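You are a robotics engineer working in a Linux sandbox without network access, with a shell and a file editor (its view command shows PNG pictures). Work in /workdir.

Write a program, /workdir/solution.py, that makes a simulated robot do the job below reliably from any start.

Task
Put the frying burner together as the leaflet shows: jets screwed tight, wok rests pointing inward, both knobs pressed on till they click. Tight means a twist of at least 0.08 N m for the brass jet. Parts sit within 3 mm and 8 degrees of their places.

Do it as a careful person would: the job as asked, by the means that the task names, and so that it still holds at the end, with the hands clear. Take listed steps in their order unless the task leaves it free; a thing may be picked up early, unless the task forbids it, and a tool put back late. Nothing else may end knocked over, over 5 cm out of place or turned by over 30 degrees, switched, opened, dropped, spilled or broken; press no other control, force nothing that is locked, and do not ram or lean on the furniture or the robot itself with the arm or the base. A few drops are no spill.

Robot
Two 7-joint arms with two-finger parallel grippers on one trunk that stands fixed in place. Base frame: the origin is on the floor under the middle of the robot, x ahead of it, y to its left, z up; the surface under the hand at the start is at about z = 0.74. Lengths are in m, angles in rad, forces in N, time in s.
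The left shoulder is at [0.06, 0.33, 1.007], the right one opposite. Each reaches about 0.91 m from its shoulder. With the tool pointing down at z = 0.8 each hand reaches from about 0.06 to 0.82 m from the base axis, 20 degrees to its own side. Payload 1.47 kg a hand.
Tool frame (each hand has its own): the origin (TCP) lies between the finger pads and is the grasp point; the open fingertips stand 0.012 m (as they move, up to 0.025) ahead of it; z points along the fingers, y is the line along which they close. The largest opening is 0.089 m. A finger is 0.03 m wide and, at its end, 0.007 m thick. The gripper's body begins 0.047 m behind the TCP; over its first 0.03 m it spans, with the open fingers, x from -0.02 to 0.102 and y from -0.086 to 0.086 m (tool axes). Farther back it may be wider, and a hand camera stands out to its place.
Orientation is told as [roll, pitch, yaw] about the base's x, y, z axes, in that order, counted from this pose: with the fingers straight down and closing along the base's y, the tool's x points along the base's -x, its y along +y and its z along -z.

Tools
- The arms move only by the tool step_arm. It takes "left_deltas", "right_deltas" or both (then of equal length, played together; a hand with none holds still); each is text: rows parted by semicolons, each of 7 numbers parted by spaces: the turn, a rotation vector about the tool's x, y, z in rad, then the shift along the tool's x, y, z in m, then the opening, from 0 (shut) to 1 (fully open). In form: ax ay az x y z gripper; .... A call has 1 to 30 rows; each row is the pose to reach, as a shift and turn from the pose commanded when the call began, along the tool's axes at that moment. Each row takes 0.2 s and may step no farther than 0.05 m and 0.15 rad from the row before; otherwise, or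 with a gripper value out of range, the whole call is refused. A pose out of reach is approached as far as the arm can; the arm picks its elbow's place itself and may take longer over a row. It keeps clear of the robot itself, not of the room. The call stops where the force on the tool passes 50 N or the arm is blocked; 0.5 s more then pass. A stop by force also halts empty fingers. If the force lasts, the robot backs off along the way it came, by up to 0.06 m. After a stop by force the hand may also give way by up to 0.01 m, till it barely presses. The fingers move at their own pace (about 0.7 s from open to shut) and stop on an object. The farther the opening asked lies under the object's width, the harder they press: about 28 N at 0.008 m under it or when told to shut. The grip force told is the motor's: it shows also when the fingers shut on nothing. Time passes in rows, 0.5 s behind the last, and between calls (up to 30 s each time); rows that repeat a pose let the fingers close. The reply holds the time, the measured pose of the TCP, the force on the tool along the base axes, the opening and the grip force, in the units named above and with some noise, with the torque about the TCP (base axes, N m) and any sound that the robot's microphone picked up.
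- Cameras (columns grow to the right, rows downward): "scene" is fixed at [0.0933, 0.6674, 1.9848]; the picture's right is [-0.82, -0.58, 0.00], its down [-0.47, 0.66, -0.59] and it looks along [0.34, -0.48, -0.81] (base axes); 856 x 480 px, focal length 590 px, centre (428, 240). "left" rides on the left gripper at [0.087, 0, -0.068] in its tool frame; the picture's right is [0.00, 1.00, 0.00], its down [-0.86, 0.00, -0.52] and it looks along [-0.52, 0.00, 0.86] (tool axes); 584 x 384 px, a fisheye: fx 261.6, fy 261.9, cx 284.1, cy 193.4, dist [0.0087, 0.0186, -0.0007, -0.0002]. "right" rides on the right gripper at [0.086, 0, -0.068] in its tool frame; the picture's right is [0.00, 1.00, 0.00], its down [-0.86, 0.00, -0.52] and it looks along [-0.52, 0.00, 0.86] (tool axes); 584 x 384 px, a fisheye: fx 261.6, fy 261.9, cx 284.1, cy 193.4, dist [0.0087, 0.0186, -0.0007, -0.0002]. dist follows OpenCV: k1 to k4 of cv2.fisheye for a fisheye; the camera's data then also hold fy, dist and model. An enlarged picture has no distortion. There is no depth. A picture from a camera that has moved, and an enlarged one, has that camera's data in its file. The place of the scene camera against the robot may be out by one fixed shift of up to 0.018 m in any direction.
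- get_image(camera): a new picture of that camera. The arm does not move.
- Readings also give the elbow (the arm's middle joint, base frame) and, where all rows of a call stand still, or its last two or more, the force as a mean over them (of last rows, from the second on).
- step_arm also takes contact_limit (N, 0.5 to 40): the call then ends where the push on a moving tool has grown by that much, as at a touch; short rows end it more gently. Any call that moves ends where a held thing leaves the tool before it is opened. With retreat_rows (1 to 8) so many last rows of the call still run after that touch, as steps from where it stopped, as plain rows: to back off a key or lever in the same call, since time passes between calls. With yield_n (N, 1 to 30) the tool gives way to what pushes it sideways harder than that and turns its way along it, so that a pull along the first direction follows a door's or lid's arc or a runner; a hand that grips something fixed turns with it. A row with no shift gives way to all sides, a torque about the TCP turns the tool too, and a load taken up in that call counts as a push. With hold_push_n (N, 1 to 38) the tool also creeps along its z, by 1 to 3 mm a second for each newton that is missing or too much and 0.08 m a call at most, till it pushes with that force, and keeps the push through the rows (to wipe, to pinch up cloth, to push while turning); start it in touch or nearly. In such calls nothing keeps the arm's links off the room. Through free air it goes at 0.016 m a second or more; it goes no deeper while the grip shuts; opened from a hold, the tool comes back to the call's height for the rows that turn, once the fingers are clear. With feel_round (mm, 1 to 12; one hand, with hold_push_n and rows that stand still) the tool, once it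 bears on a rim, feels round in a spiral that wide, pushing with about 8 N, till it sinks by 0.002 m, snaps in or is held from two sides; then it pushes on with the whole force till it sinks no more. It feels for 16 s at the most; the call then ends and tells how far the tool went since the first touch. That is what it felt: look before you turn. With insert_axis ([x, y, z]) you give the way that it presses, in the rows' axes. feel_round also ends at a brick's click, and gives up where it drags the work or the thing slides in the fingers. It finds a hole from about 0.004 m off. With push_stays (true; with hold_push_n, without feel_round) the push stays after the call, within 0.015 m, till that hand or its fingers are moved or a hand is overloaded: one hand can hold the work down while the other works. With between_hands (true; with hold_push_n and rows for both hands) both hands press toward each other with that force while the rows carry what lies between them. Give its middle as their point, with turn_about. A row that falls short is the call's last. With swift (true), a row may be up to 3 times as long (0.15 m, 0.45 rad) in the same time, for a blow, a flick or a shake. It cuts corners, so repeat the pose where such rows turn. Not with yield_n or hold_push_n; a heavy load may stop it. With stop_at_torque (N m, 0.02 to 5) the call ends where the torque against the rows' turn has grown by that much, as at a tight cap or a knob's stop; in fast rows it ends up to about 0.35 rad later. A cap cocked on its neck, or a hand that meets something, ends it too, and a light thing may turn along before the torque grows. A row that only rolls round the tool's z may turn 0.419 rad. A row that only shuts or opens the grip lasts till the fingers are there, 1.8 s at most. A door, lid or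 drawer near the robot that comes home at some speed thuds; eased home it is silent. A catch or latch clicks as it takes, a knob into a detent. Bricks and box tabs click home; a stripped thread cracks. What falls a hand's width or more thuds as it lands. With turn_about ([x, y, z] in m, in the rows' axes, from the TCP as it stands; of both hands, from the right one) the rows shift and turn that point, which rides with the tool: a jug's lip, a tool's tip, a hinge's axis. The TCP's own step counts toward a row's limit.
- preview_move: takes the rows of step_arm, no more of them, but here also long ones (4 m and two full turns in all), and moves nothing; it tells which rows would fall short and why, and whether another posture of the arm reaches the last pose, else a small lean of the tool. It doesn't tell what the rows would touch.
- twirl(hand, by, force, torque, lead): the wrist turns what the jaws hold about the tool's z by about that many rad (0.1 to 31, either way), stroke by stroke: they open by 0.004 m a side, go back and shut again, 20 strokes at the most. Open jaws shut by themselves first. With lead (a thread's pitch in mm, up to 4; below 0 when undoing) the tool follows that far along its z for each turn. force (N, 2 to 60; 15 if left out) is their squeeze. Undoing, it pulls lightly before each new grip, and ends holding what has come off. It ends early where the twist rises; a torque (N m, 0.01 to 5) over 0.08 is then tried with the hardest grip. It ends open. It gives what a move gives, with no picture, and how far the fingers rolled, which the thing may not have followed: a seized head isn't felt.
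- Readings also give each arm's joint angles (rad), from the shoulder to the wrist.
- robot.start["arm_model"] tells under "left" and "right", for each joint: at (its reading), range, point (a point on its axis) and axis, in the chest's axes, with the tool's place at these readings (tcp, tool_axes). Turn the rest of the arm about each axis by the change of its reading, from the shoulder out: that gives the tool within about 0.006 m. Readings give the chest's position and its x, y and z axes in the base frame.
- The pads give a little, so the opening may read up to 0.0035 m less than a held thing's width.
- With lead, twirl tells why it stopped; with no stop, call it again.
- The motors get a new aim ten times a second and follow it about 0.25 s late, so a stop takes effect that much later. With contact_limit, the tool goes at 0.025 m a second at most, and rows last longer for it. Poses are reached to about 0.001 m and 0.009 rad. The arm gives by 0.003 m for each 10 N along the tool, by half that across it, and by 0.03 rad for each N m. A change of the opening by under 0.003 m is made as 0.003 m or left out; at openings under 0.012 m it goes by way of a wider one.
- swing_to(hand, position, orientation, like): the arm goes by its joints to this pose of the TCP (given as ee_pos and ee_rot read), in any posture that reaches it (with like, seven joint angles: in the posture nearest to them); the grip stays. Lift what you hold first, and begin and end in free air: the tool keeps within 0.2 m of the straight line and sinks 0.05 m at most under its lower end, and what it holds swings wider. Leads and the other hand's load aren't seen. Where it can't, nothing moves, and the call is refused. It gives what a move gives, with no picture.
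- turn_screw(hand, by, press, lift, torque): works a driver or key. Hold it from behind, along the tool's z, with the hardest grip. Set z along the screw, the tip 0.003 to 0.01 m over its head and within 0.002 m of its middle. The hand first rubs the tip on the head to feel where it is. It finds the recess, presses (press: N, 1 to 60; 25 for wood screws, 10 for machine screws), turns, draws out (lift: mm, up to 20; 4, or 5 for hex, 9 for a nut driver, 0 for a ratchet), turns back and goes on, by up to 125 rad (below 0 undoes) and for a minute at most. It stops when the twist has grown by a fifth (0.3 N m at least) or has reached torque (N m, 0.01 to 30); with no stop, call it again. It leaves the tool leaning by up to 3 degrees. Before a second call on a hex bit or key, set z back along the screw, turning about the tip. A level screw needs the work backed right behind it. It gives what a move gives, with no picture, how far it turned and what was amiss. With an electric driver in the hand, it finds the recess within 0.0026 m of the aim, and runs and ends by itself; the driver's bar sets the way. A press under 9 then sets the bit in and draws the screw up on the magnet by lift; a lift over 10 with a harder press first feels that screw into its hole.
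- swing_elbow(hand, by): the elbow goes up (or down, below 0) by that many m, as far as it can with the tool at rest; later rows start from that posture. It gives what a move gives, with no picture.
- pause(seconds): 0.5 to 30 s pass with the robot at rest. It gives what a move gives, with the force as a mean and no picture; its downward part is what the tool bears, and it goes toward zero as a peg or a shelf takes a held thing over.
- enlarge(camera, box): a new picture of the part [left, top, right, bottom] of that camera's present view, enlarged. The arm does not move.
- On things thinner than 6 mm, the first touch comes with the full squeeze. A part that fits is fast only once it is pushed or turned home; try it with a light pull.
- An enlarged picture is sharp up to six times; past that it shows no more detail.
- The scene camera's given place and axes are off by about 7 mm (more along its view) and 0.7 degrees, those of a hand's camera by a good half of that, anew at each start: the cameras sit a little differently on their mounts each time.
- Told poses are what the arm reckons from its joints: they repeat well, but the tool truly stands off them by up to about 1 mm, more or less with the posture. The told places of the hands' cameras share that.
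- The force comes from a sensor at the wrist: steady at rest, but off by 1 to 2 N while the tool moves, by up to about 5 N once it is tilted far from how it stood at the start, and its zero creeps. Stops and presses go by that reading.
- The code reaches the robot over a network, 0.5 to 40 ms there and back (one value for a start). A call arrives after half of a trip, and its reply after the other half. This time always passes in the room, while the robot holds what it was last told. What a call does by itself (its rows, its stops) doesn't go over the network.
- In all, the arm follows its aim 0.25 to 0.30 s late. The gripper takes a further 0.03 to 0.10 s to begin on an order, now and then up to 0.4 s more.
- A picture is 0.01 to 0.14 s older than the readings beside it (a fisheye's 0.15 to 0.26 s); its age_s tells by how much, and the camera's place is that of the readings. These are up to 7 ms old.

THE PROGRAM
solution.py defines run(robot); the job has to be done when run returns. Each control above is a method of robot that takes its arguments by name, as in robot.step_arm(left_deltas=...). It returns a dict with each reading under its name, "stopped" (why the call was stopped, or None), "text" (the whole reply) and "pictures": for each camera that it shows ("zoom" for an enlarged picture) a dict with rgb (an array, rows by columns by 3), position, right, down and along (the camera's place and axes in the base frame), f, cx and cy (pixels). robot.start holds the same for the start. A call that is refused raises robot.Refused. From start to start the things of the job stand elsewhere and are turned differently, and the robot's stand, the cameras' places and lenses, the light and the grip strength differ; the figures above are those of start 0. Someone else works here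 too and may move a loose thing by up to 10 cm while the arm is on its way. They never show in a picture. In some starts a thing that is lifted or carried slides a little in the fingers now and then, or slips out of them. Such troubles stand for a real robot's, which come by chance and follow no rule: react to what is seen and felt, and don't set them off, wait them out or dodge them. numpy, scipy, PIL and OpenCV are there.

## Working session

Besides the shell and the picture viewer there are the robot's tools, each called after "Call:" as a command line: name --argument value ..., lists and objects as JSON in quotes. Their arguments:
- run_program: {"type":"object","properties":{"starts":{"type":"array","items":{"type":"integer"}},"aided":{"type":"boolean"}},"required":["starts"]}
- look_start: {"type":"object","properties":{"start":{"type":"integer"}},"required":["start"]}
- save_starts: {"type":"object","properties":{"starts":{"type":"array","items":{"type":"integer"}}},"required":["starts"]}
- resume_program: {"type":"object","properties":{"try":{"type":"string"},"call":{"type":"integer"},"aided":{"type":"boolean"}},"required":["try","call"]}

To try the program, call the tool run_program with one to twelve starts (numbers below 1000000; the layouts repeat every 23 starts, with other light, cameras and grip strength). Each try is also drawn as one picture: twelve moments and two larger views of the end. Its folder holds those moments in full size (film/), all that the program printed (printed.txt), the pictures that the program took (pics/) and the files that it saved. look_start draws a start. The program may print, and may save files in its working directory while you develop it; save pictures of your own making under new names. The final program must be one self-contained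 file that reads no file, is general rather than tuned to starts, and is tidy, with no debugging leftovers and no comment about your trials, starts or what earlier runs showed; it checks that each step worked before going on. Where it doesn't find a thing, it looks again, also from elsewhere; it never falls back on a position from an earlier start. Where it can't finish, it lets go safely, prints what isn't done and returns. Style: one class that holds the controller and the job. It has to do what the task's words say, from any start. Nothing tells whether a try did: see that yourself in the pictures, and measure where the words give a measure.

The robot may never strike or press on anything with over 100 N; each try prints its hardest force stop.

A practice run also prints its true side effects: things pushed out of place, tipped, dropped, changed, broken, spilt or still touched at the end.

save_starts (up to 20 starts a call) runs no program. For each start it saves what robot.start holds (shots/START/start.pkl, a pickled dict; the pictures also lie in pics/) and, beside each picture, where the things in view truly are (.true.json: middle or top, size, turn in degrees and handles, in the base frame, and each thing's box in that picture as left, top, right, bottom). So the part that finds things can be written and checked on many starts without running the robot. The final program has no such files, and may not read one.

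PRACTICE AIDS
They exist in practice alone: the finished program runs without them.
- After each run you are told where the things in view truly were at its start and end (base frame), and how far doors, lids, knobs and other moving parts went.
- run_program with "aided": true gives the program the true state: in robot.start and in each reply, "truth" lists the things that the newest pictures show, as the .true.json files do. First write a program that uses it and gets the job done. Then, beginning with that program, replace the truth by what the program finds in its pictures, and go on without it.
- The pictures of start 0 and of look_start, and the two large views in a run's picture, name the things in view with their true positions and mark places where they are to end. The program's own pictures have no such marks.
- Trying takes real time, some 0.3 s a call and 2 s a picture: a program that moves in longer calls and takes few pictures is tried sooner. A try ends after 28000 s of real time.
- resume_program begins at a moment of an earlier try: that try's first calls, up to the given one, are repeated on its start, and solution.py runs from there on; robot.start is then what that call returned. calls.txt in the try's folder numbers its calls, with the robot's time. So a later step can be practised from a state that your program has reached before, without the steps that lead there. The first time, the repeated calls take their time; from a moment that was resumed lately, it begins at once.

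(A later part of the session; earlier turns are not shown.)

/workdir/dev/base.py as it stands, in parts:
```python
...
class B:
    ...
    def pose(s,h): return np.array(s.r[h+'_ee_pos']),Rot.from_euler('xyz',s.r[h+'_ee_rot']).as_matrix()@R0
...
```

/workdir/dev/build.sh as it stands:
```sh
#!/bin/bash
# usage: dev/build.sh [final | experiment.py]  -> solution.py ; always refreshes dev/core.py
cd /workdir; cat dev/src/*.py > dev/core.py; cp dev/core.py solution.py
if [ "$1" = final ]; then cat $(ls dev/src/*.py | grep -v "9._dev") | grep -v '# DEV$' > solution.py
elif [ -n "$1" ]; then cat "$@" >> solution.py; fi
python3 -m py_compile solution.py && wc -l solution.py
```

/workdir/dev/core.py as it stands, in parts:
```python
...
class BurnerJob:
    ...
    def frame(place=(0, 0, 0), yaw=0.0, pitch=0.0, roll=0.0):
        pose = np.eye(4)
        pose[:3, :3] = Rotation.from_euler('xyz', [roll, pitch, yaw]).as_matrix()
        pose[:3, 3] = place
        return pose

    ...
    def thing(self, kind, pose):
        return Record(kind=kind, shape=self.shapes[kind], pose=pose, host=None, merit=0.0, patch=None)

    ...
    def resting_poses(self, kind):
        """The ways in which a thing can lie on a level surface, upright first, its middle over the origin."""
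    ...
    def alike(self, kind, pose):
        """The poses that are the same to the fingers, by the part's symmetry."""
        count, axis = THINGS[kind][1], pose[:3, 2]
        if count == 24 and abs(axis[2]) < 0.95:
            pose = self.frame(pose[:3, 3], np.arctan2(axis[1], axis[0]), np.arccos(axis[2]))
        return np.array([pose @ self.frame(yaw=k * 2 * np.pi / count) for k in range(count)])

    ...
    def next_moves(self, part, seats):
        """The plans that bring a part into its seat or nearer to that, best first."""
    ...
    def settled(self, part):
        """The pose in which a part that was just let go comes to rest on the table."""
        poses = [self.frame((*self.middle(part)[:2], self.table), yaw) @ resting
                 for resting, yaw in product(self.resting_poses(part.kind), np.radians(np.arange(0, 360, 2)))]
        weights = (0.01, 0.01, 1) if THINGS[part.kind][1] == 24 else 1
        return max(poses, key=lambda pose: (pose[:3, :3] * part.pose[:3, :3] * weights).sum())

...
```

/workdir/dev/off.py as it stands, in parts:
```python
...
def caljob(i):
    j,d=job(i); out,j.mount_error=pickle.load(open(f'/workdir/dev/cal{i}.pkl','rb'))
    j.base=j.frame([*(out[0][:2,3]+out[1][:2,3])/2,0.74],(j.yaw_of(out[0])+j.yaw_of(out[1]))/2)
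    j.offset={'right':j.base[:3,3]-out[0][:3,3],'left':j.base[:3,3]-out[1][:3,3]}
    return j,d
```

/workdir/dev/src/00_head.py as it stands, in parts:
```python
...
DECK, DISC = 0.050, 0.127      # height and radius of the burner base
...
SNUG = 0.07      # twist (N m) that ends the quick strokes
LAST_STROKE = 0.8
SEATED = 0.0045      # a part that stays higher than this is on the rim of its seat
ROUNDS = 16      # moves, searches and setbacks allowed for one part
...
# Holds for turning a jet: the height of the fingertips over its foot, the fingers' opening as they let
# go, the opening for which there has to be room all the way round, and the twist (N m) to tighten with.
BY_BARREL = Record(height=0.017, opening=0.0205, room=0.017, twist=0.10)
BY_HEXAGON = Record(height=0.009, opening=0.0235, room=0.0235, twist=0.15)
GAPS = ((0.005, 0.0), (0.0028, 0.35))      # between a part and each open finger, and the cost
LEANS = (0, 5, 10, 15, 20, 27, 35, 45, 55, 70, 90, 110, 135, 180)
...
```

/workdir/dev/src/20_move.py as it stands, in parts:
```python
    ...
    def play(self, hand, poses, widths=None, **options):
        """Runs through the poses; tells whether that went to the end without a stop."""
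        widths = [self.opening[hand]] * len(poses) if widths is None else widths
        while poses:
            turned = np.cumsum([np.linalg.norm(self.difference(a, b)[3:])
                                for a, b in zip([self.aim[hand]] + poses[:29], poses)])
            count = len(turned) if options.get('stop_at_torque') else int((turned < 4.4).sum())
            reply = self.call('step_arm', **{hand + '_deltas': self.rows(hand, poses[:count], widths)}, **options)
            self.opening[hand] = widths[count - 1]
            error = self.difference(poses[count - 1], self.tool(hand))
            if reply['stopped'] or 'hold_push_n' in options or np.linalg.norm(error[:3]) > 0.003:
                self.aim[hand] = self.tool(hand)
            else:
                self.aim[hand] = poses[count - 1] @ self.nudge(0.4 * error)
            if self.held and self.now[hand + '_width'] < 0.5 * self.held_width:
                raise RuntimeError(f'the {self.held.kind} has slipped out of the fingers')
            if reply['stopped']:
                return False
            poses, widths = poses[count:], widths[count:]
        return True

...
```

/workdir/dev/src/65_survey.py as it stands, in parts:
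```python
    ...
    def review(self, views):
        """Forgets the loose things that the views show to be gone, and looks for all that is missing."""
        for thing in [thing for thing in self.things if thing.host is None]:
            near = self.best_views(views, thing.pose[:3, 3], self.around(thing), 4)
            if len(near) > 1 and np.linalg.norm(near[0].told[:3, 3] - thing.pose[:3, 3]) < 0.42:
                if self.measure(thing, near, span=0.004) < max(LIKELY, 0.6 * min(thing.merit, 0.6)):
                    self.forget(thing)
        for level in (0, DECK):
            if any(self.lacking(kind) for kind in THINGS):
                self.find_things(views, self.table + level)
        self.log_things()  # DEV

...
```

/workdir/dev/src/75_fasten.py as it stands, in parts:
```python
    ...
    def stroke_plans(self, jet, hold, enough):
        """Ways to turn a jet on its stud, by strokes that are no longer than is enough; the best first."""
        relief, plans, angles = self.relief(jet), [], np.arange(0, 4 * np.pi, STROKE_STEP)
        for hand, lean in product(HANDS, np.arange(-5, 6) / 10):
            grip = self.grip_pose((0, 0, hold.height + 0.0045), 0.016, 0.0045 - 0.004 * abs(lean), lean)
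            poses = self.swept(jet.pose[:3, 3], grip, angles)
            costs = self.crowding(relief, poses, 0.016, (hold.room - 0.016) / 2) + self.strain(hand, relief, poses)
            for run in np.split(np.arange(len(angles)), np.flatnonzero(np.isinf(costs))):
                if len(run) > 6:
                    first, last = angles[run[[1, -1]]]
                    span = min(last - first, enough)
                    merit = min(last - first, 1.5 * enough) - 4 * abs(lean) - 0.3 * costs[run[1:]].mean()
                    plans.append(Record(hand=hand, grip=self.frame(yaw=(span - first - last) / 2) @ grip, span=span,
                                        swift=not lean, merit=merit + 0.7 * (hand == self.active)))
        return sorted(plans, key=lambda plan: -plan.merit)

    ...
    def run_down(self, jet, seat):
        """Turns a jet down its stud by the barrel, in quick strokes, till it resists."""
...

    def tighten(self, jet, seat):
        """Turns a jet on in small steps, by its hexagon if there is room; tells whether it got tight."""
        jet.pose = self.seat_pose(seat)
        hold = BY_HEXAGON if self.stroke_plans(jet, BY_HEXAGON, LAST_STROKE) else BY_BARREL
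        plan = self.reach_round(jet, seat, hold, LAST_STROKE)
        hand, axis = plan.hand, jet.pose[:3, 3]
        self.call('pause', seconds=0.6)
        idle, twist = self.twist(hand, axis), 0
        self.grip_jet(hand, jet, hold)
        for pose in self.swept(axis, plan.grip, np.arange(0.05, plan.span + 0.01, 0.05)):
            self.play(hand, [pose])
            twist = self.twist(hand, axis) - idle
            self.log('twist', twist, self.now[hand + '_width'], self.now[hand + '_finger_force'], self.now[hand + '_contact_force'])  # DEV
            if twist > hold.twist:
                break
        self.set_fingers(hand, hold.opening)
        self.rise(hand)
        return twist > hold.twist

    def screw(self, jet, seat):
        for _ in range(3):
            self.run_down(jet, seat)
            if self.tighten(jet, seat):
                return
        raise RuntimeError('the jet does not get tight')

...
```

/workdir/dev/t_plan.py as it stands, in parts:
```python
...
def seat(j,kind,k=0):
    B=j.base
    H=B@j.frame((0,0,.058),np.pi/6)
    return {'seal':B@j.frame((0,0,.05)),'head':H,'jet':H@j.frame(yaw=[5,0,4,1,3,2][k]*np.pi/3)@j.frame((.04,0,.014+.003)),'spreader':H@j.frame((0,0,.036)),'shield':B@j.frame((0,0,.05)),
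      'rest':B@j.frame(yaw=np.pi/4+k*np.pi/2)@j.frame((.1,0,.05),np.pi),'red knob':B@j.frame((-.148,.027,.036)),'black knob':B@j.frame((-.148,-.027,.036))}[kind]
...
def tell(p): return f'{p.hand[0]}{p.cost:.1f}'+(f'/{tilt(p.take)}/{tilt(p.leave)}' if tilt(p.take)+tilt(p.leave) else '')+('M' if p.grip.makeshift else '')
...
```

```bash
cd /workdir && grep -B9 -A30 BUG runs/017_start10/log.txt | grep -v "^ *[~^]*$" | cut -c1-190 | awk 'NR<=10 || NR>19'; for s in 8 10; do grep -E "lowered|felt|seated|SETB" runs/017_start$s/log.txt | cut -c1-80; done
```

```text
 201.8 lowered rest 0.01317 [0.18 0.10]
 203.4    . r 2  [594.7 51.1 868.5] F [-0.2, -0.3, 0.2] Tz 0 w 0.0217 j3 0.168 
 204.9    . r 5  [594.4 50.8 916.1] F [0.3, -0.3, 0.3] Tz -0.01 w 0.0217 j3 0.176 
 205.9   fit024 base 0.57 moved -0.0 0.2 0.0 0.0 0.0 -0.1 
 205.9   fit025 rest 0.64 moved 0.0 0.6 1.1 0.1 -0.1 0.4 true-est 0 -1 -1 tilt 0
 205.9 seated rest 0.6435 [0.0 0.6 1.1] 0.162
 205.9 (real 391 cpu 34 MB 327) ==== seat rest
 205.9 plan rest right relay makeshift 5.494 tilts 35 35 w 0.036 gaps 0.005 0.005 [873.7 -293.9 812.7] [395.2 -135.1 812.7]
 215.1    . r 17 {'swift': True} [664.9 -36.9 915.0] F [0.4, -0.4, 0.3] Tz -0.01 w 0.0465 j3 -0.059 right hand out of reach, approached as far as the arm can: row 6 (row 6: the arm is stretc
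 215.1 BUG Traceback (most recent call last):
    if not self.pass_over(hand, goal, width) or self.contorted(hand):
  File "solution.py", line 416, in pass_over
    return self.move(hand, over, width=width, settle=1, **pace) and self.arrived(hand, over)
  File "solution.py", line 347, in move
    return self.play(hand, poses + poses[-1:] * settle, **options)
  File "solution.py", line 329, in play
    reply = self.call('step_arm', **{hand + '_deltas': self.rows(hand, poses[:count], widths)}, **options)
  File "solution.py", line 262, in call
    reply = getattr(self.robot, control)(**arguments)
Refused: row 1 steps farther than a row can; nothing moved
 146.5 lowered rest 0.04752 [0.44 -0.22]
 151.3 seated rest 0.6376 [0.1 -0.3 1.7] 0.2311
 178.2 lowered rest 0.2661 [0.10 0.28]
 182.1 seated rest 0.6762 [-0.04 0.23 0.86] 0.07707
 220.8 lowered rest 11.73 [-0.17 0.31]
 225.5 felt rest -0.1737 [0.0 -2.3]
 229.2 seated rest 0.6604 [0.4 -0.0 1.8] 0.5121
 253.9 lowered rest 0.1506 [-0.16 0.02]
 258.2 seated rest 0.5717 [-0.27 -0.11 0.75] 0.671
 139.8 lowered rest 10.26 [0.54 -0.34]
 142.9 felt rest -0.03585 [0.3 -1.1]
 146.8 seated rest 0.6477 [0.5 -0.2 1.7] 0.343
 171.6 lowered rest 0.3073 [0.33 -0.35]
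 175.7 seated rest 0.669 [-0.01 -0.13 -0.28] 0.5421
 201.8 lowered rest 0.01317 [0.18 0.10]
 205.9 seated rest 0.6435 [0.0 0.6 1.1] 0.162
 215.1 SETBACK row 1 steps farther than a row can; nothing moved
 276.2 lowered rest 11.16 [-0.04 0.55]
 279.1 felt rest 0.3636 [-0.64 0.05]
 283.0 seated rest 0.5984 [-0.56 -0.09 0.40] 0.4149
```

```bash
cd /workdir && python3 - <<'EOF'
def sub(path, old, new, count=1):
    s=open(path).read()
    assert old in s, (path, old)
    open(path,'w').write(s.replace(old,new,count))
p='dev/src/20_move.py'
sub(p,"""            if reply['stopped']:
                return False
            poses, widths = poses[count:], widths[count:]
""","""            if reply['stopped'] or np.linalg.norm(error[:3]) > 0.01 or np.linalg.norm(error[3:]) > 0.1:
                return False
            poses, widths = poses[count:], widths[count:]
""")
sub(p,'"""Runs through the poses; tells whether that went to the end without a stop."""','"""Runs through the poses; tells whether that went to the end without a stop or a shortfall."""')
p='dev/src/00_head.py'
sub(p,"""# go, the opening for which there has to be room all the way round, and the twist (N m) to tighten with.
BY_BARREL = Record(height=0.017, opening=0.0205, room=0.017, twist=0.10)
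BY_HEXAGON = Record(height=0.009, opening=0.0235, room=0.0235, twist=0.15)
""","""# go, and the opening for which there has to be room all the way round.
BY_BARREL = Record(height=0.017, opening=0.0205, room=0.017)
BY_HEXAGON = Record(height=0.009, opening=0.0235, room=0.0235)
""")
sub(p,"LAST_STROKE = 0.8\n","LAST_STROKE = 1.1\nTWISTS = (0.15, 0.125, 0.105)      # that the last stroke has to show, try by try; the task asks for 0.08\n")
p='dev/src/75_fasten.py'
sub(p,"def tighten(self, jet, seat):","def tighten(self, jet, seat, needed):")
sub(p,"twist > hold.twist","twist > needed",2)
sub(p,"""        for _ in range(3):
            self.run_down(jet, seat)
            if self.tighten(jet, seat):""","""        for needed in TWISTS:
            self.run_down(jet, seat)
            if self.tighten(jet, seat, needed):""")
sub(p,"merit = min(last - first, 1.5 * enough)","merit = min(last - first, 1.2 * enough)")
sub('dev/src/65_survey.py',"        for level in (0, DECK):\n","        for level in (0, DECK, DECK + 0.022):\n")
EOF
dev/build.sh; cd dev; cat > t_tumble.py <<'EOF'
from off import *
import time
exec(open('t_plan.py').read().split('for i in map')[0])
j,d=caljob(0); B=j.frame((.665,-.02,.74)); j.base=B
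j.fixtures=[j.thing('base',B),j.thing('feet',B)]
for kind in sys.argv[1:]:
  for R in j.resting_poses(kind)[1:]:
    print(kind,'axes z',R[2,:3].round(2),'h',R[2,3].round(3))
    for spot,yaw in (((.5,-.25),0),((.5,-.25),2),((.5,-.25),4)):
        t=j.thing(kind,j.frame((*spot,.74),yaw)@R); j.things=[t]; S=j.alike(kind,seat(j,kind)); tag=''; t0=time.time()
        for n in range(4):
            P=j.next_moves(t,S)
            if not P or not(P[0].relay or P[0].slide): break
            t.pose=P[0].leave@np.linalg.inv(P[0].grip.pose); t.pose=j.settled(t); tag+=f'[{tell(P[0])} {t.pose[:2,3].round(2)} {t.pose[2,2]:.1f}]'
        print('   ',round(time.time()-t0),'s',tag,tell(P[0]) if P else 'NONE',flush=True)
EOF
(timeout 550 python3 t_tumble.py rest > /tmp/a.txt & timeout 550 python3 t_tumble.py 'red knob' spreader jet > /tmp/b.txt; wait); cat /tmp/a.txt /tmp/b.txt
```

```text
1703 solution.py
rest axes z [-0.89  0.    0.46] h 0.014
    18 s [r3.2/47/15 [ 0.5  -0.25] 1.0] r1.1/20/20
    18 s [r3.2/47/15 [ 0.5  -0.25] 1.0] r1.2/20/20
    19 s [r4.0/17/45 [ 0.5  -0.25] 1.0] r1.1/20/20
rest axes z [ 1.    0.   -0.03] h 0.016
    17 s [r4.8/37/55 [0.47 0.15] 1.0] r1.2/20/20
    17 s [r4.8/37/55 [ 0.5  -0.25] 1.0] r1.1/20/20
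    4 s  NONE
rest axes z [ 0.    1.   -0.08] h 0.012
    31 s [r6.1/39/55 [0.35 0.19] 1.0] l1.6/27/27
    30 s [r12.8/4/4 [ 0.32 -0.24] -0.1][l6.0/49/45 [ 0.36 -0.22] 1.0] r1.2/20/20
    27 s [r12.9/4/4 [0.48 0.13] -0.1][r6.4/39/55 [0.44 0.13] 1.0] r1.3/20/20
rest axes z [ 0.   -1.   -0.08] h 0.012
    28 s [r10.2/4/4 [ 0.35 -0.17] -0.1][l6.3/49/45 [ 0.39 -0.15] 1.0] r1.2/20/20
    27 s [r13.1/4/4 [0.47 0.11] -0.1][r6.3/39/55 [0.44 0.13] 1.0] l1.4/20/20
    42 s [r9.8/4/4 [ 0.34 -0.21] -0.1][l6.1/49/45 [ 0.37 -0.18] 1.0] r1.4/20/20
rest axes z [-0.52 -0.   -0.85] h 0.067
    36 s [l26.9/14/14 [ 0.38 -0.06] -0.9][l26.5/14/14 [0.33 0.19] -0.9][l26.4/14/14 [0.35 0.3 ] -0.9][l26.4/14/14 [0.37 0.19] -0.9] l26.4/14/14
    37 s [r26.4/14/14 [ 0.38 -0.16] -0.9][r26.4/14/14 [0.37 0.04] -0.9][r26.3/14/14 [ 0.39 -0.17] -0.9][r26.4/14/14 [0.36 0.02] -0.9] r26.4/14/14
    36 s [r26.4/14/14 [ 0.35 -0.03] -0.9][r26.4/14/14 [ 0.33 -0.24] -0.9][r26.3/14/14 [ 0.33 -0.02] -0.9][r26.3/14/14 [ 0.33 -0.23] -0.9] r26.3/14/14
red knob axes z [-0.93  0.28  0.24] h 0.012
    4 s [r2.6/31/26 [ 0.5  -0.26] 1.0] r0.2
    3 s [r2.8/21/36 [ 0.5  -0.24] 1.0] r0.2
    4 s [l3.5/31/26 [ 0.5  -0.26] 1.0] r0.2
red knob axes z [ 0.  0. -1.] h 0.032
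    1 s  NONE
    1 s  NONE
    1 s  NONE
spreader axes z [-0.86  0.09  0.5 ] h 0.011
    8 s [r2.1/40/20 [ 0.5  -0.25] 1.0] r0.2
    7 s [r2.2/40/20 [ 0.5  -0.25] 1.0] r0.2
    8 s [r2.7/5/36 [ 0.49 -0.25] 1.0] r0.2
spreader axes z [ 0. -0. -1.] h 0.03
    19 s [r24.9 [ 0.38 -0.  ] -1.0][l24.9 [0.42 0.11] -1.0][l24.9 [ 0.38 -0.  ] -1.0][l24.9 [0.44 0.21] -1.0] l24.9
    19 s [r24.9 [0.41 0.09] -1.0][l24.9 [ 0.36 -0.01] -1.0][l24.9 [0.41 0.09] -1.0][r24.9 [ 0.46 -0.18] -1.0] r24.9
    19 s [r24.9 [ 0.4 -0.1] -1.0][r24.9 [0.35 0.01] -1.0][r24.9 [ 0.4 -0.1] -1.0][r24.9 [ 0.45 -0.21] -1.0] r24.9
jet axes z [ 0.   -1.   -0.02] h 0.009
    2 s [l4.8/36/36 [ 0.5  -0.25] 1.0] r0.3/5/5
    2 s [l5.2/21/51 [ 0.5  -0.25] 1.0] r0.3/5/5
    2 s [r3.6/36/36 [ 0.5  -0.25] 1.0] r0.3/5/5
jet axes z [-0.47  0.87 -0.13] h 0.011
    2 s [r4.0/28/51 [0.48 0.11] 1.0] r0.3/5/5
    2 s [r4.0/28/51 [0.47 0.1 ] 1.0] r0.3/5/5
    2 s [r4.8/43/36 [ 0.5  -0.25] 1.0] r0.3/5/5
jet axes z [ 0.  0. -1.] h 0.031
    43 s [r24.8 [ 0.4  -0.02] -1.0][l24.8 [0.46 0.1 ] -1.0][l24.8 [ 0.4  -0.03] -1.0][l24.8 [0.45 0.1 ] -1.0] l24.8
    42 s [r24.8 [ 0.4  -0.02] -1.0][r24.8 [ 0.44 -0.16] -1.0][r24.8 [ 0.4  -0.08] -1.0][r24.8 [ 0.47 -0.17] -1.0] r24.8
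    45 s [r24.8 [0.42 0.08] -1.0][r24.8 [ 0.41 -0.09] -1.0][r24.8 [0.42 0.08] -1.0][r24.8 [ 0.41 -0.1 ] -1.0] r24.8
```

```bash
cd /workdir && dev/build.sh
```

```text
1703 solution.py
```

Call:
run_program --starts '[23,24,25,26,27,28,29,30,31,32,33,34]' --aided true

```text
start 23: the program ran to its end; ended at 1215 s after 889 calls; force stops 0; side effects: none; picture: runs/018_start23/film.png
truly, at the start (base frame, m): fibre seal middle [0.519, 0.186, 0.744], turned -91.0 degrees; burner head middle [0.643, 0.168, 0.766], turned -56.0 degrees; flame spreader middle [0.445, 0.173, 0.755], turned -84.0 degrees; wind shield middle [0.601, 0.407, 0.76], turned -17.0 degrees; wok rest middle [0.394, -0.277, 0.781], turned -72.0 degrees; wok rest middle [0.64, -0.226, 0.781], turned -86.0 degrees; wok rest middle [0.811, -0.35, 0.781], turned 18.0 degrees; wok rest middle [0.515, -0.427, 0.781], turned -148.0 degrees; brass jet middle [0.724, -0.251, 0.755], turned 45.0 degrees; brass jet middle [0.722, -0.481, 0.755], turned -43.0 degrees; brass jet middle [0.368, -0.177, 0.755], turned -176.0 degrees; brass jet middle [0.469, -0.354, 0.748], turned -13.0 degrees; brass jet middle [0.744, -0.209, 0.755], turned -112.0 degrees; brass jet middle [0.365, -0.385, 0.755], turned 6.0 degrees; red valve knob middle [0.425, 0.005, 0.756], turned -73.0 degrees; black valve knob middle [0.513, 0.252, 0.756], turned 85.0 degrees
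truly, at the end (base frame, m): burner head middle [0.665, -0.02, 0.824], turned -95.0 degrees; flame spreader middle [0.666, -0.02, 0.849], turned -104.0 degrees; wind shield middle [0.666, -0.021, 0.81], turned -107.0 degrees; wok rest middle [0.603, -0.082, 0.831], turned -136.0 degrees; wok rest middle [0.728, -0.083, 0.831], turned -45.0 degrees; wok rest middle [0.727, 0.043, 0.831], turned 44.0 degrees; wok rest middle [0.603, 0.043, 0.831], turned 135.0 degrees; brass jet middle [0.698, -0.043, 0.828], turned 42.0 degrees; brass jet middle [0.701, -0.003, 0.828], turned -2.0 degrees; brass jet middle [0.661, -0.06, 0.828], turned 69.0 degrees; brass jet middle [0.629, -0.037, 0.828], turned -156.0 degrees; brass jet middle [0.669, 0.02, 0.828], turned -96.0 degrees; brass jet middle [0.632, 0.003, 0.828], turned 6.0 degrees; red valve knob middle [0.517, 0.007, 0.792], turned -44.0 degrees; black valve knob middle [0.517, -0.047, 0.792], turned 30.0 degrees; jet rack middle [0.525, -0.254, 0.748], turned -95.0 degrees
Setback: the rest has slipped out of the fingers.
The burner is put together.

start 24: the program ran to its end; ended at 1224 s after 911 calls; force stops 0; side effects: none; picture: runs/018_start24/film.png
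truly, at the start (base frame, m): fibre seal middle [0.42, 0.004, 0.744], turned 41.0 degrees; burner head middle [0.675, 0.192, 0.766], turned 32.0 degrees; flame spreader middle [0.375, 0.096, 0.755], turned -36.0 degrees; wind shield middle [0.733, 0.408, 0.76], turned 54.0 degrees; wok rest middle [0.711, -0.405, 0.781], turned 12.0 degrees; wok rest middle [0.379, -0.212, 0.781], turned 3.0 degrees; wok rest middle [0.623, -0.488, 0.781], turned 101.0 degrees; wok rest middle [0.811, -0.34, 0.781], turned 101.0 degrees; brass jet middle [0.411, -0.163, 0.755], turned -178.0 degrees; brass jet middle [0.489, -0.251, 0.755], turned -120.0 degrees; brass jet middle [0.573, -0.17, 0.763], turned 82.0 degrees; brass jet middle [0.615, -0.274, 0.763], turned 148.0 degrees; brass jet middle [0.467, 0.022, 0.749], turned 131.0 degrees; brass jet middle [0.718, -0.277, 0.755], turned -168.0 degrees; red valve knob middle [0.619, -0.334, 0.756], turned 140.0 degrees; black valve knob middle [0.529, 0.132, 0.756], turned -31.0 degrees
truly, at the end (base frame, m): burner head middle [0.665, -0.02, 0.824], turned 26.0 degrees; flame spreader middle [0.665, -0.02, 0.849], turned -62.0 degrees; wind shield middle [0.665, -0.02, 0.81], turned 66.0 degrees; wok rest middle [0.727, 0.042, 0.831], turned 46.0 degrees; wok rest middle [0.603, 0.043, 0.831], turned 135.0 degrees; wok rest middle [0.727, -0.082, 0.831], turned -45.0 degrees; wok rest middle [0.603, -0.082, 0.831], turned -134.0 degrees; brass jet middle [0.632, 0.002, 0.828], turned 122.0 degrees; brass jet middle [0.662, -0.06, 0.828], turned -81.0 degrees; brass jet middle [0.668, 0.02, 0.828], turned 115.0 degrees; brass jet middle [0.698, -0.043, 0.828], turned 156.0 degrees; brass jet middle [0.629, -0.037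, 0.828], turned -148.0 degrees; brass jet middle [0.701, -0.003, 0.828], turned -147.0 degrees; red valve knob middle [0.517, 0.007, 0.792], turned -148.0 degrees; black valve knob middle [0.517, -0.047, 0.792], turned -8.0 degrees
Setback: the head has slipped out of the fingers.
The burner is put together.

start 25: the program ran to its end; ended at 1892 s after 1226 calls; force stops 0; side effects: none; picture: runs/018_start25/film.png
truly, at the start (base frame, m): fibre seal middle [0.456, 0.086, 0.744], turned -121.0 degrees; burner head middle [0.723, 0.218, 0.766], turned -84.0 degrees; flame spreader middle [0.513, 0.251, 0.755], turned -98.0 degrees; wind shield middle [0.627, 0.438, 0.76], turned 90.0 degrees; wok rest middle [0.725, -0.258, 0.781], turned -153.0 degrees; wok rest middle [0.586, -0.381, 0.781], turned 28.0 degrees; wok rest middle [0.807, -0.334, 0.781], turned 45.0 degrees; wok rest middle [0.779, -0.166, 0.781], turned -97.0 degrees; brass jet middle [0.584, -0.097, 0.755], turned -66.0 degrees; brass jet middle [0.523, -0.152, 0.755], turned -116.0 degrees; brass jet middle [0.487, -0.279, 0.755], turned 81.0 degrees; brass jet middle [0.499, -0.07, 0.755], turned -1.0 degrees; brass jet middle [0.581, -0.26, 0.763], turned 163.0 degrees; brass jet middle [0.631, -0.107, 0.748], turned 120.0 degrees; red valve knob middle [0.389, -0.036, 0.756], turned -151.0 degrees; black valve knob middle [0.444, 0.212, 0.756], turned 128.0 degrees
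truly, at the end (base frame, m): burner head middle [0.715, 0.03, 0.824], turned -91.0 degrees; flame spreader middle [0.716, 0.03, 0.849], turned -146.0 degrees; wind shield middle [0.716, 0.031, 0.81], turned 104.0 degrees; wok rest middle [0.654, -0.032, 0.831], turned -135.0 degrees; wok rest middle [0.653, 0.093, 0.831], turned 135.0 degrees; wok rest middle [0.777, 0.093, 0.831], turned 46.0 degrees; wok rest middle [0.777, -0.032, 0.831], turned -44.0 degrees; brass jet middle [0.75, 0.049, 0.828], turned -30.0 degrees; brass jet middle [0.716, 0.07, 0.828], turned -124.0 degrees; brass jet middle [0.692, 0.045, 0.827], turned 100.0 degrees; brass jet middle [0.749, 0.009, 0.828], turned 11.0 degrees; brass jet middle [0.714, -0.01, 0.828], turned -147.0 degrees; brass jet middle [0.68, 0.011, 0.828], turned 102.0 degrees; red valve knob middle [0.567, 0.057, 0.792], turned -122.0 degrees; black valve knob middle [0.567, 0.003, 0.792], turned 71.0 degrees
Setback: the jet does not sit right.
Setback: the jet has slipped out of the fingers.
Setback: the jet does not go into its seat.
Setback: the jet does not go into its seat.
Setback: the jet does not go into its seat.
Not done: jet.

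start 26: the program ran to its end; ended at 2054 s after 1267 calls; force stops 0; side effects: none; picture: runs/018_start26/film.png
truly, at the start (base frame, m): fibre seal middle [0.477, 0.152, 0.744], turned 175.0 degrees; burner head middle [0.694, 0.154, 0.766], turned 20.0 degrees; flame spreader middle [0.435, 0.039, 0.755], turned 109.0 degrees; wind shield middle [0.653, 0.334, 0.76], turned 103.0 degrees; wok rest middle [0.512, -0.398, 0.781], turned -104.0 degrees; wok rest middle [0.411, -0.403, 0.781], turned -37.0 degrees; wok rest middle [0.711, -0.181, 0.781], turned 0.0 degrees; wok rest middle [0.399, -0.205, 0.781], turned 31.0 degrees; brass jet middle [0.695, -0.295, 0.755], turned -8.0 degrees; brass jet middle [0.609, -0.184, 0.755], turned -129.0 degrees; brass jet middle [0.354, -0.073, 0.755], turned 152.0 degrees; brass jet middle [0.655, -0.268, 0.755], turned -62.0 degrees; brass jet middle [0.699, -0.248, 0.755], turned -38.0 degrees; brass jet middle [0.634, -0.386, 0.755], turned 41.0 degrees; red valve knob middle [0.526, -0.126, 0.756], turned 133.0 degrees; black valve knob middle [0.433, -0.038, 0.756], turned 105.0 degrees
truly, at the end (base frame, m): burner head middle [0.665, -0.02, 0.824], turned 25.0 degrees; flame spreader middle [0.665, -0.019, 0.849], turned 90.0 degrees; wind shield middle [0.665, -0.02, 0.81], turned 119.0 degrees; wok rest middle [0.728, -0.082, 0.831], turned -45.0 degrees; wok rest middle [0.603, -0.083, 0.831], turned -135.0 degrees; wok rest middle [0.728, 0.043, 0.831], turned 45.0 degrees; wok rest middle [0.603, 0.042, 0.831], turned 135.0 degrees; brass jet middle [0.629, -0.036, 0.828], turned 119.0 degrees; brass jet middle [0.661, -0.06, 0.828], turned -113.0 degrees; brass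 jet middle [0.701, -0.003, 0.828], turned -168.0 degrees; brass jet middle [0.669, 0.02, 0.828], turned -40.0 degrees; brass jet middle [0.698, -0.043, 0.828], turned -4.0 degrees; brass jet middle [0.632, 0.003, 0.828], turned -33.0 degrees; red valve knob middle [0.517, 0.007, 0.792], turned 131.0 degrees; black valve knob middle [0.517, -0.047, 0.792], turned 136.0 degrees; jet rack middle [0.53, -0.275, 0.748], turned -90.0 degrees
Setback: the jet does not sit right.
Setback: the jet does not go into its seat.
Setback: the jet does not go into its seat.
Setback: the jet does not go into its seat.
Setback: the jet does not go into its seat.
Setback: the jet does not go into its seat.
Setback: the jet does not go into its seat.
Setback: the jet does not go into its seat.
Not done: jet.

start 27: the program ran to its end; ended at 2073 s after 1191 calls; force stops 0; side effects: burner jet5 is still touched; picture: runs/018_start27/film.png
truly, at the start (base frame, m): fibre seal middle [0.332, -0.124, 0.744], turned -113.0 degrees; burner head middle [0.7, 0.11, 0.766], turned 49.0 degrees; flame spreader middle [0.365, 0.003, 0.755], turned 29.0 degrees; wind shield middle [0.673, 0.309, 0.76], turned 152.0 degrees; wok rest middle [0.666, -0.521, 0.781], turned 87.0 degrees; wok rest middle [0.555, -0.474, 0.781], turned -148.0 degrees; wok rest middle [0.427, -0.327, 0.781], turned 84.0 degrees; wok rest middle [0.679, -0.306, 0.781], turned 27.0 degrees; brass jet middle [0.69, -0.399, 0.755], turned -65.0 degrees; brass jet middle [0.754, -0.425, 0.755], turned -177.0 degrees; brass jet middle [0.643, -0.245, 0.755], turned 157.0 degrees; brass jet middle [0.51, 0.016, 0.755], turned 149.0 degrees; brass jet middle [0.377, -0.336, 0.755], turned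 -60.0 degrees; brass jet middle [0.702, -0.256, 0.755], turned -80.0 degrees; red valve knob middle [0.635, -0.399, 0.756], turned 131.0 degrees; black valve knob middle [0.504, 0.155, 0.756], turned -16.0 degrees
truly, at the end (base frame, m): burner head middle [0.652, -0.073, 0.833], turned -46.0 degrees; flame spreader middle [0.365, 0.003, 0.755], turned 29.0 degrees; wind shield middle [0.673, 0.309, 0.76], turned 152.0 degrees; wok rest middle [0.666, -0.521, 0.781], turned 87.0 degrees; wok rest middle [0.555, -0.474, 0.781], turned -148.0 degrees; wok rest middle [0.427, -0.327, 0.781], turned 84.0 degrees; wok rest middle [0.679, -0.306, 0.781], turned 27.0 degrees; brass jet middle [0.678, -0.102, 0.844], turned -105.0 degrees; brass jet middle [0.614, -0.084, 0.826], turned 38.0 degrees; brass jet middle [0.608, -0.018, 0.81], turned 43.0 degrees; brass jet middle [0.642, -0.112, 0.83], turned 11.0 degrees; brass jet middle [0.478, 0.063, 0.855], turned -56.0 degrees; brass jet middle [0.687, -0.063, 0.851], turned -118.0 degrees; red valve knob middle [0.635, -0.399, 0.756], turned 131.0 degrees; black valve knob middle [0.504, 0.155, 0.756], turned -16.0 degrees; jet rack middle [0.53, -0.325, 0.748], turned -90.0 degrees
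solution.py:1420: RuntimeWarning: invalid value encountered in arccos
  self.log('strokes', plan.hand, plan.swift, plan.span, np.degrees(np.arccos(-start[2, 2])))  # DEV
Setback: the jet is not in its seat.
Setback: the jet does not go into its seat.
Setback: the jet does not go into its seat.
Setback: the jet does not go into its seat.
Setback: the jet does not go into its seat.
Setback: the jet does not go into its seat.
Setback: the jet does not go into its seat.
Setback: the jet does not go into its seat.
Setback: the jet is not in its seat.
Setback: the jet is not between the fingers.
Setback: the jet does not go into its seat.
Setback: the jet is not in its seat.
Setback: the jet is not where it was.
Setback: the jet is not where it was.
Setback: the jet is not where it was.
Setback: the jet cannot be gripped where it seems to be.
Setback: the jet is not in its seat.
Setback: the jet is not where it was.
Setback: the jet is not where it was.
Setback: the jet has shifted in the fingers.
Setback: the jet does not go into its seat.
WATCHDOG

start 28: the program ran to its end; ended at 1212 s after 984 calls; force stops 0; side effects: none; picture: runs/018_start28/film.png
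truly, at the start (base frame, m): fibre seal middle [0.726, 0.189, 0.744], turned 76.0 degrees; burner head middle [0.635, 0.064, 0.766], turned -93.0 degrees; flame spreader middle [0.352, 0.014, 0.755], turned 131.0 degrees; wind shield middle [0.493, 0.32, 0.76], turned -119.0 degrees; wok rest middle [0.655, -0.276, 0.781], turned -137.0 degrees; wok rest middle [0.481, -0.23, 0.781], turned -95.0 degrees; wok rest middle [0.747, -0.287, 0.781], turned -116.0 degrees; wok rest middle [0.311, -0.287, 0.781], turned -178.0 degrees; brass jet middle [0.433, -0.403, 0.755], turned 34.0 degrees; brass jet middle [0.515, -0.428, 0.748], turned 89.0 degrees; brass jet middle [0.644, -0.562, 0.755], turned 54.0 degrees; brass jet middle [0.782, -0.466, 0.755], turned 85.0 degrees; brass jet middle [0.599, -0.524, 0.755], turned 122.0 degrees; brass jet middle [0.699, -0.51, 0.755], turned -52.0 degrees; red valve knob middle [0.427, -0.495, 0.756], turned -180.0 degrees; black valve knob middle [0.338, -0.223, 0.756], turned -9.0 degrees
truly, at the end (base frame, m): burner head middle [0.665, -0.12, 0.824], turned -95.0 degrees; flame spreader middle [0.665, -0.12, 0.849], turned 97.0 degrees; wind shield middle [0.666, -0.119, 0.81], turned -103.0 degrees; wok rest middle [0.604, -0.058, 0.831], turned 135.0 degrees; wok rest middle [0.727, -0.057, 0.831], turned 45.0 degrees; wok rest middle [0.728, -0.182, 0.831], turned -45.0 degrees; wok rest middle [0.603, -0.182, 0.831], turned -135.0 degrees; brass jet middle [0.701, -0.103, 0.828], turned 56.0 degrees; brass jet middle [0.629, -0.136, 0.828], turned -110.0 degrees; brass jet middle [0.698, -0.143, 0.828], turned 50.0 degrees; brass jet middle [0.632, -0.097, 0.828], turned 68.0 degrees; brass jet middle [0.669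, -0.08, 0.828], turned -122.0 degrees; brass jet middle [0.661, -0.16, 0.828], turned 10.0 degrees; red valve knob middle [0.517, -0.093, 0.792], turned -167.0 degrees; black valve knob middle [0.517, -0.147, 0.792], turned 37.0 degrees; jet rack middle [0.582, -0.399, 0.748], turned -90.0 degrees
Setback: the rest has slipped out of the fingers.
Setback: the rest is not between the fingers.
The burner is put together.

start 29: the program ran to its end; ended at 1164 s after 899 calls; force stops 0; side effects: none; picture: runs/018_start29/film.png
truly, at the start (base frame, m): fibre seal middle [0.489, 0.233, 0.744], turned -13.0 degrees; burner head middle [0.637, 0.139, 0.766], turned -27.0 degrees; flame spreader middle [0.814, 0.355, 0.755], turned -51.0 degrees; wind shield middle [0.569, 0.423, 0.76], turned -4.0 degrees; wok rest middle [0.689, -0.29, 0.781], turned -77.0 degrees; wok rest middle [0.64, -0.388, 0.781], turned -28.0 degrees; wok rest middle [0.601, -0.48, 0.781], turned -5.0 degrees; wok rest middle [0.685, -0.154, 0.781], turned -1.0 degrees; brass jet middle [0.492, 0.065, 0.755], turned 131.0 degrees; brass jet middle [0.35, -0.003, 0.755], turned 157.0 degrees; brass jet middle [0.554, -0.286, 0.763], turned 106.0 degrees; brass jet middle [0.515, -0.408, 0.755], turned -128.0 degrees; brass jet middle [0.452, -0.115, 0.755], turned 71.0 degrees; brass jet middle [0.431, -0.185, 0.755], turned -5.0 degrees; red valve knob middle [0.437, 0.025, 0.756], turned -97.0 degrees; black valve knob middle [0.594, 0.291, 0.756], turned 149.0 degrees
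truly, at the end (base frame, m): burner head middle [0.665, -0.02, 0.824], turned -34.0 degrees; flame spreader middle [0.665, -0.021, 0.849], turned -82.0 degrees; wind shield middle [0.666, -0.02, 0.81], turned -93.0 degrees; wok rest middle [0.728, -0.082, 0.831], turned -45.0 degrees; wok rest middle [0.602, 0.043, 0.831], turned 134.0 degrees; wok rest middle [0.603, -0.083, 0.831], turned -135.0 degrees; brass jet middle [0.667, 0.02, 0.828], turned 115.0 degrees; brass jet middle [0.701, -0.002, 0.828], turned 167.0 degrees; brass jet middle [0.629, -0.038, 0.828], turned 125.0 degrees; brass jet middle [0.663, -0.06, 0.828], turned -62.0 degrees; brass jet middle [0.698, -0.042, 0.828], turned 10.0 degrees; brass jet middle [0.632, 0.002, 0.828], turned -19.0 degrees; red valve knob middle [0.517, 0.007, 0.792], turned -78.0 degrees; black valve knob middle [0.517, -0.047, 0.792], turned 91.0 degrees; jet rack middle [0.537, -0.277, 0.748], turned -89.0 degrees
The burner is put together.

start 30: the program ran to its end; ended at 1188 s after 896 calls; force stops 0; side effects: none; picture: runs/018_start30/film.png
truly, at the start (base frame, m): fibre seal middle [0.441, 0.417, 0.744], turned 144.0 degrees; burner head middle [0.642, 0.216, 0.766], turned -36.0 degrees; flame spreader middle [0.494, 0.262, 0.755], turned -163.0 degrees; wind shield middle [0.613, 0.48, 0.76], turned 98.0 degrees; wok rest middle [0.663, -0.087, 0.781], turned 123.0 degrees; wok rest middle [0.795, -0.242, 0.781], turned 173.0 degrees; wok rest middle [0.539, -0.364, 0.781], turned 101.0 degrees; wok rest middle [0.699, -0.164, 0.781], turned 164.0 degrees; brass jet middle [0.621, -0.365, 0.755], turned 117.0 degrees; brass jet middle [0.592, -0.276, 0.755],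 turned 86.0 degrees; brass jet middle [0.392, -0.277, 0.755], turned -155.0 degrees; brass jet middle [0.416, -0.057, 0.755], turned 172.0 degrees; brass jet middle [0.451, -0.014, 0.755], turned -80.0 degrees; brass jet middle [0.766, -0.079, 0.755], turned -84.0 degrees; red valve knob middle [0.41, -0.2, 0.756], turned -138.0 degrees; black valve knob middle [0.605, 0.347, 0.756], turned -20.0 degrees
truly, at the end (base frame, m): burner head middle [0.665, 0.08, 0.824], turned -35.0 degrees; flame spreader middle [0.666, 0.08, 0.849], turned -167.0 degrees; wind shield middle [0.665, 0.08, 0.81], turned 54.0 degrees; wok rest middle [0.728, 0.142, 0.831], turned 46.0 degrees; wok rest middle [0.603, 0.018, 0.831], turned -135.0 degrees; wok rest middle [0.603, 0.142, 0.831], turned 135.0 degrees; wok rest middle [0.727, 0.017, 0.831], turned -45.0 degrees; brass jet middle [0.632, 0.103, 0.828], turned 131.0 degrees; brass jet middle [0.661, 0.04, 0.828], turned 128.0 degrees; brass jet middle [0.669, 0.12, 0.828], turned -150.0 degrees; brass jet middle [0.698, 0.057, 0.828], turned -165.0 degrees; brass jet middle [0.701, 0.097, 0.828], turned -34.0 degrees; brass jet middle [0.629, 0.063, 0.828], turned -67.0 degrees; red valve knob middle [0.517, 0.107, 0.792], turned -92.0 degrees; black valve knob middle [0.517, 0.053, 0.792], turned -92.0 degrees
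Setback: the shield is not between the fingers.
The burner is put together.

start 31: the program ran to its end; ended at 1213 s after 891 calls; force stops 0; side effects: none; picture: runs/018_start31/film.png
truly, at the start (base frame, m): fibre seal middle [0.685, 0.234, 0.744], turned 20.0 degrees; burner head middle [0.382, 0.068, 0.766], turned -159.0 degrees; flame spreader middle [0.516, 0.191, 0.755], turned 122.0 degrees; wind shield middle [0.709, 0.434, 0.76], turned -102.0 degrees; wok rest middle [0.785, -0.348, 0.781], turned -131.0 degrees; wok rest middle [0.624, -0.473, 0.781], turned 44.0 degrees; wok rest middle [0.674, -0.162, 0.781], turned 23.0 degrees; wok rest middle [0.467, -0.397, 0.781], turned -57.0 degrees; brass jet middle [0.564, -0.411, 0.755], turned 163.0 degrees; brass jet middle [0.55, -0.235, 0.763], turned -42.0 degrees; brass jet middle [0.748, -0.486, 0.755], turned 158.0 degrees; brass jet middle [0.386, -0.153, 0.755], turned -152.0 degrees; brass jet middle [0.678, -0.321, 0.755], turned -32.0 degrees; brass jet middle [0.832, -0.445, 0.755], turned -166.0 degrees; red valve knob middle [0.392, -0.096, 0.756], turned 117.0 degrees; black valve knob middle [0.381, 0.236, 0.756], turned -127.0 degrees
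truly, at the end (base frame, m): burner head middle [0.665, -0.02, 0.824], turned -155.0 degrees; flame spreader middle [0.666, -0.02, 0.849], turned 104.0 degrees; wind shield middle [0.665, -0.019, 0.81], turned 170.0 degrees; wok rest middle [0.603, -0.082, 0.831], turned -135.0 degrees; wok rest middle [0.603, 0.043, 0.831], turned 135.0 degrees; brass jet middle [0.698, -0.043, 0.828], turned 174.0 degrees; brass jet middle [0.662, -0.06, 0.828], turned -2.0 degrees; brass jet middle [0.668, 0.02, 0.828], turned -135.0 degrees; brass jet middle [0.632, 0.003, 0.828], turned 161.0 degrees; brass jet middle [0.701, -0.003, 0.828], turned -2.0 degrees; brass jet middle [0.629, -0.037, 0.828], turned -127.0 degrees; red valve knob middle [0.517, 0.007, 0.792], turned 157.0 degrees; black valve knob middle [0.517, -0.047, 0.792], turned 171.0 degrees; jet rack middle [0.524, -0.269, 0.748], turned -98.0 degrees
The burner is put together.

start 32: the program ran to its end; ended at 1189 s after 902 calls; force stops 0; side effects: none; picture: runs/018_start32/film.png
truly, at the start (base frame, m): fibre seal middle [0.399, 0.035, 0.744], turned -107.0 degrees; burner head middle [0.661, 0.112, 0.766], turned 38.0 degrees; flame spreader middle [0.353, 0.251, 0.755], turned -24.0 degrees; wind shield middle [0.64, 0.32, 0.76], turned -155.0 degrees; wok rest middle [0.573, -0.401, 0.781], turned -126.0 degrees; wok rest middle [0.845, -0.389, 0.781], turned 35.0 degrees; wok rest middle [0.678, -0.212, 0.781], turned -50.0 degrees; wok rest middle [0.802, -0.289, 0.781], turned 0.0 degrees; brass jet middle [0.507, -0.33, 0.755], turned -114.0 degrees; brass jet middle [0.592, -0.232, 0.763], turned -134.0 degrees; brass jet middle [0.646, -0.385, 0.755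], turned 39.0 degrees; brass jet middle [0.451, -0.265, 0.755], turned -25.0 degrees; brass jet middle [0.366, -0.203, 0.755], turned 143.0 degrees; brass jet middle [0.633, -0.336, 0.755], turned -45.0 degrees; red valve knob middle [0.399, -0.05, 0.756], turned 55.0 degrees; black valve knob middle [0.434, -0.124, 0.756], turned -143.0 degrees
truly, at the end (base frame, m): burner head middle [0.665, -0.02, 0.824], turned 25.0 degrees; flame spreader middle [0.665, -0.019, 0.849], turned -61.0 degrees; wind shield middle [0.665, -0.02, 0.81], turned -137.0 degrees; wok rest middle [0.603, 0.042, 0.831], turned 135.0 degrees; wok rest middle [0.603, -0.081, 0.831], turned -135.0 degrees; wok rest middle [0.728, -0.082, 0.831], turned -45.0 degrees; wok rest middle [0.727, 0.043, 0.831], turned 45.0 degrees; brass jet middle [0.632, 0.003, 0.828], turned -120.0 degrees; brass jet middle [0.698, -0.043, 0.828], turned -93.0 degrees; brass jet middle [0.669, 0.02, 0.828], turned 41.0 degrees; brass jet middle [0.661, -0.06, 0.828], turned 14.0 degrees; brass jet middle [0.629, -0.036, 0.828], turned 143.0 degrees; brass jet middle [0.701, -0.003, 0.828], turned -20.0 degrees; red valve knob middle [0.517, 0.007, 0.792], turned 89.0 degrees; black valve knob middle [0.517, -0.047, 0.792], turned -97.0 degrees
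The burner is put together.

start 33: the program ran to its end; ended at 1180 s after 882 calls; force stops 0; side effects: none; picture: runs/018_start33/film.png
truly, at the start (base frame, m): fibre seal middle [0.52, 0.255, 0.744], turned 105.0 degrees; burner head middle [0.698, 0.161, 0.766], turned 27.0 degrees; flame spreader middle [0.365, 0.24, 0.755], turned 67.0 degrees; wind shield middle [0.674, 0.409, 0.76], turned 151.0 degrees; wok rest middle [0.362, -0.096, 0.781], turned -154.0 degrees; wok rest middle [0.584, -0.141, 0.781], turned -21.0 degrees; wok rest middle [0.578, -0.439, 0.781], turned 35.0 degrees; wok rest middle [0.872, -0.303, 0.781], turned 67.0 degrees; brass jet middle [0.715, -0.172, 0.755], turned 81.0 degrees; brass jet middle [0.513, -0.159, 0.755], turned 163.0 degrees; brass jet middle [0.683, -0.408, 0.755], turned -11.0 degrees; brass jet middle [0.618, -0.266, 0.755], turned 76.0 degrees; brass jet middle [0.39, -0.283, 0.755], turned 57.0 degrees; brass jet middle [0.678, -0.212, 0.755], turned -26.0 degrees; red valve knob middle [0.484, 0.049, 0.756], turned 81.0 degrees; black valve knob middle [0.417, 0.162, 0.756], turned -129.0 degrees
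truly, at the end (base frame, m): burner head middle [0.665, -0.02, 0.824], turned 25.0 degrees; flame spreader middle [0.666, -0.019, 0.849], turned 37.0 degrees; wind shield middle [0.665, -0.02, 0.81], turned 122.0 degrees; wok rest middle [0.727, -0.081, 0.831], turned -45.0 degrees; wok rest middle [0.603, 0.043, 0.831], turned 135.0 degrees; wok rest middle [0.728, 0.043, 0.831], turned 45.0 degrees; wok rest middle [0.603, -0.083, 0.831], turned -136.0 degrees; brass jet middle [0.632, 0.003, 0.828], turned 145.0 degrees; brass jet middle [0.698, -0.043, 0.828], turned -167.0 degrees; brass jet middle [0.669, 0.02, 0.828], turned 42.0 degrees; brass jet middle [0.701, -0.003, 0.828], turned 100.0 degrees; brass jet middle [0.629, -0.036, 0.828], turned 76.0 degrees; brass jet middle [0.661, -0.06, 0.828], turned 24.0 degrees; red valve knob middle [0.517, 0.007, 0.792], turned 49.0 degrees; black valve knob middle [0.517, -0.047, 0.792], turned -120.0 degrees; jet rack middle [0.53, -0.275, 0.748], turned -90.0 degrees
The burner is put together.

start 34: the program ran to its end; ended at 1180 s after 911 calls; force stops 0; side effects: none; picture: runs/018_start34/film.png
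truly, at the start (base frame, m): fibre seal middle [0.441, 0.262, 0.744], turned 78.0 degrees; burner head middle [0.715, 0.176, 0.766], turned 113.0 degrees; flame spreader middle [0.559, 0.248, 0.755], turned -166.0 degrees; wind shield middle [0.727, 0.373, 0.76], turned -91.0 degrees; wok rest middle [0.515, 0.156, 0.781], turned -85.0 degrees; wok rest middle [0.686, -0.198, 0.781], turned 62.0 degrees; wok rest middle [0.604, -0.329, 0.781], turned -179.0 degrees; wok rest middle [0.889, -0.253, 0.781], turned -93.0 degrees; brass jet middle [0.764, -0.171, 0.755], turned -44.0 degrees; brass jet middle [0.467, -0.073, 0.755], turned -50.0 degrees; brass jet middle [0.411, 0.076, 0.755], turned -129.0 degrees; brass jet middle [0.589, -0.4, 0.755], turned 75.0 degrees; brass jet middle [0.394, -0.005, 0.755], turned -142.0 degrees; brass jet middle [0.669, -0.298, 0.755], turned 114.0 degrees; red valve knob middle [0.44, -0.221, 0.756], turned -170.0 degrees; black valve knob middle [0.567, 0.389, 0.756], turned 96.0 degrees
truly, at the end (base frame, m): burner head middle [0.665, 0.03, 0.824], turned 85.0 degrees; flame spreader middle [0.665, 0.03, 0.849], turned 177.0 degrees; wind shield middle [0.665, 0.029, 0.81], turned -121.0 degrees; wok rest middle [0.727, 0.093, 0.831], turned 44.0 degrees; wok rest middle [0.728, -0.032, 0.831], turned -45.0 degrees; wok rest middle [0.603, 0.092, 0.831], turned 135.0 degrees; wok rest middle [0.602, -0.032, 0.831], turned -135.0 degrees; brass jet middle [0.629, 0.013, 0.828], turned -36.0 degrees; brass jet middle [0.698, 0.007, 0.828], turned -35.0 degrees; brass jet middle [0.701, 0.047, 0.828], turned -89.0 degrees; brass jet middle [0.632, 0.053, 0.828], turned 137.0 degrees; brass jet middle [0.669, 0.07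, 0.828], turned -162.0 degrees; brass jet middle [0.661, -0.01, 0.828], turned 176.0 degrees; red valve knob middle [0.517, 0.057, 0.792], turned -122.0 degrees; black valve knob middle [0.517, 0.003, 0.792], turned 21.0 degrees
solution.py:1420: RuntimeWarning: invalid value encountered in arccos
  self.log('strokes', plan.hand, plan.swift, plan.span, np.degrees(np.arccos(-start[2, 2])))  # DEV
The burner is put together.
```

```bash
cd /workdir; for s in 25 26 27; do grep -E "==== seat jet|SETBACK" runs/018_start$s/log.txt | head -9 | cut -c1-90; echo; done
```

```text
 163.8 (real 382 cpu 25 MB 251) ==== seat jet
 331.9 (real 728 cpu 38 MB 251) ==== seat jet
 527.2 (real 1083 cpu 54 MB 251) ==== seat jet
 579.4 SETBACK the jet does not sit right
 596.1 SETBACK the jet has slipped out of the fingers
 705.0 SETBACK the jet does not go into its seat
 817.0 SETBACK the jet does not go into its seat
 926.8 SETBACK the jet does not go into its seat
1136.0 (real 2461 cpu 103 MB 268) ==== seat jet

 194.9 (real 442 cpu 25 MB 261) ==== seat jet
 369.9 SETBACK the jet does not sit right
 457.2 SETBACK the jet does not go into its seat
 582.1 SETBACK the jet does not go into its seat
 701.2 SETBACK the jet does not go into its seat
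 830.8 SETBACK the jet does not go into its seat
 964.5 SETBACK the jet does not go into its seat
1087.3 SETBACK the jet does not go into its seat
1209.8 SETBACK the jet does not go into its seat

 185.0 (real 416 cpu 28 MB 265) ==== seat jet
 283.3 (real 627 cpu 36 MB 265) ==== seat jet
 376.9 (real 800 cpu 41 MB 265) ==== seat jet
 472.0 (real 972 cpu 46 MB 265) ==== seat jet
 517.6 SETBACK the jet is not in its seat
 594.7 SETBACK the jet does not go into its seat
 706.0 SETBACK the jet does not go into its seat
 811.2 SETBACK the jet does not go into its seat
 918.5 SETBACK the jet does not go into its seat
```

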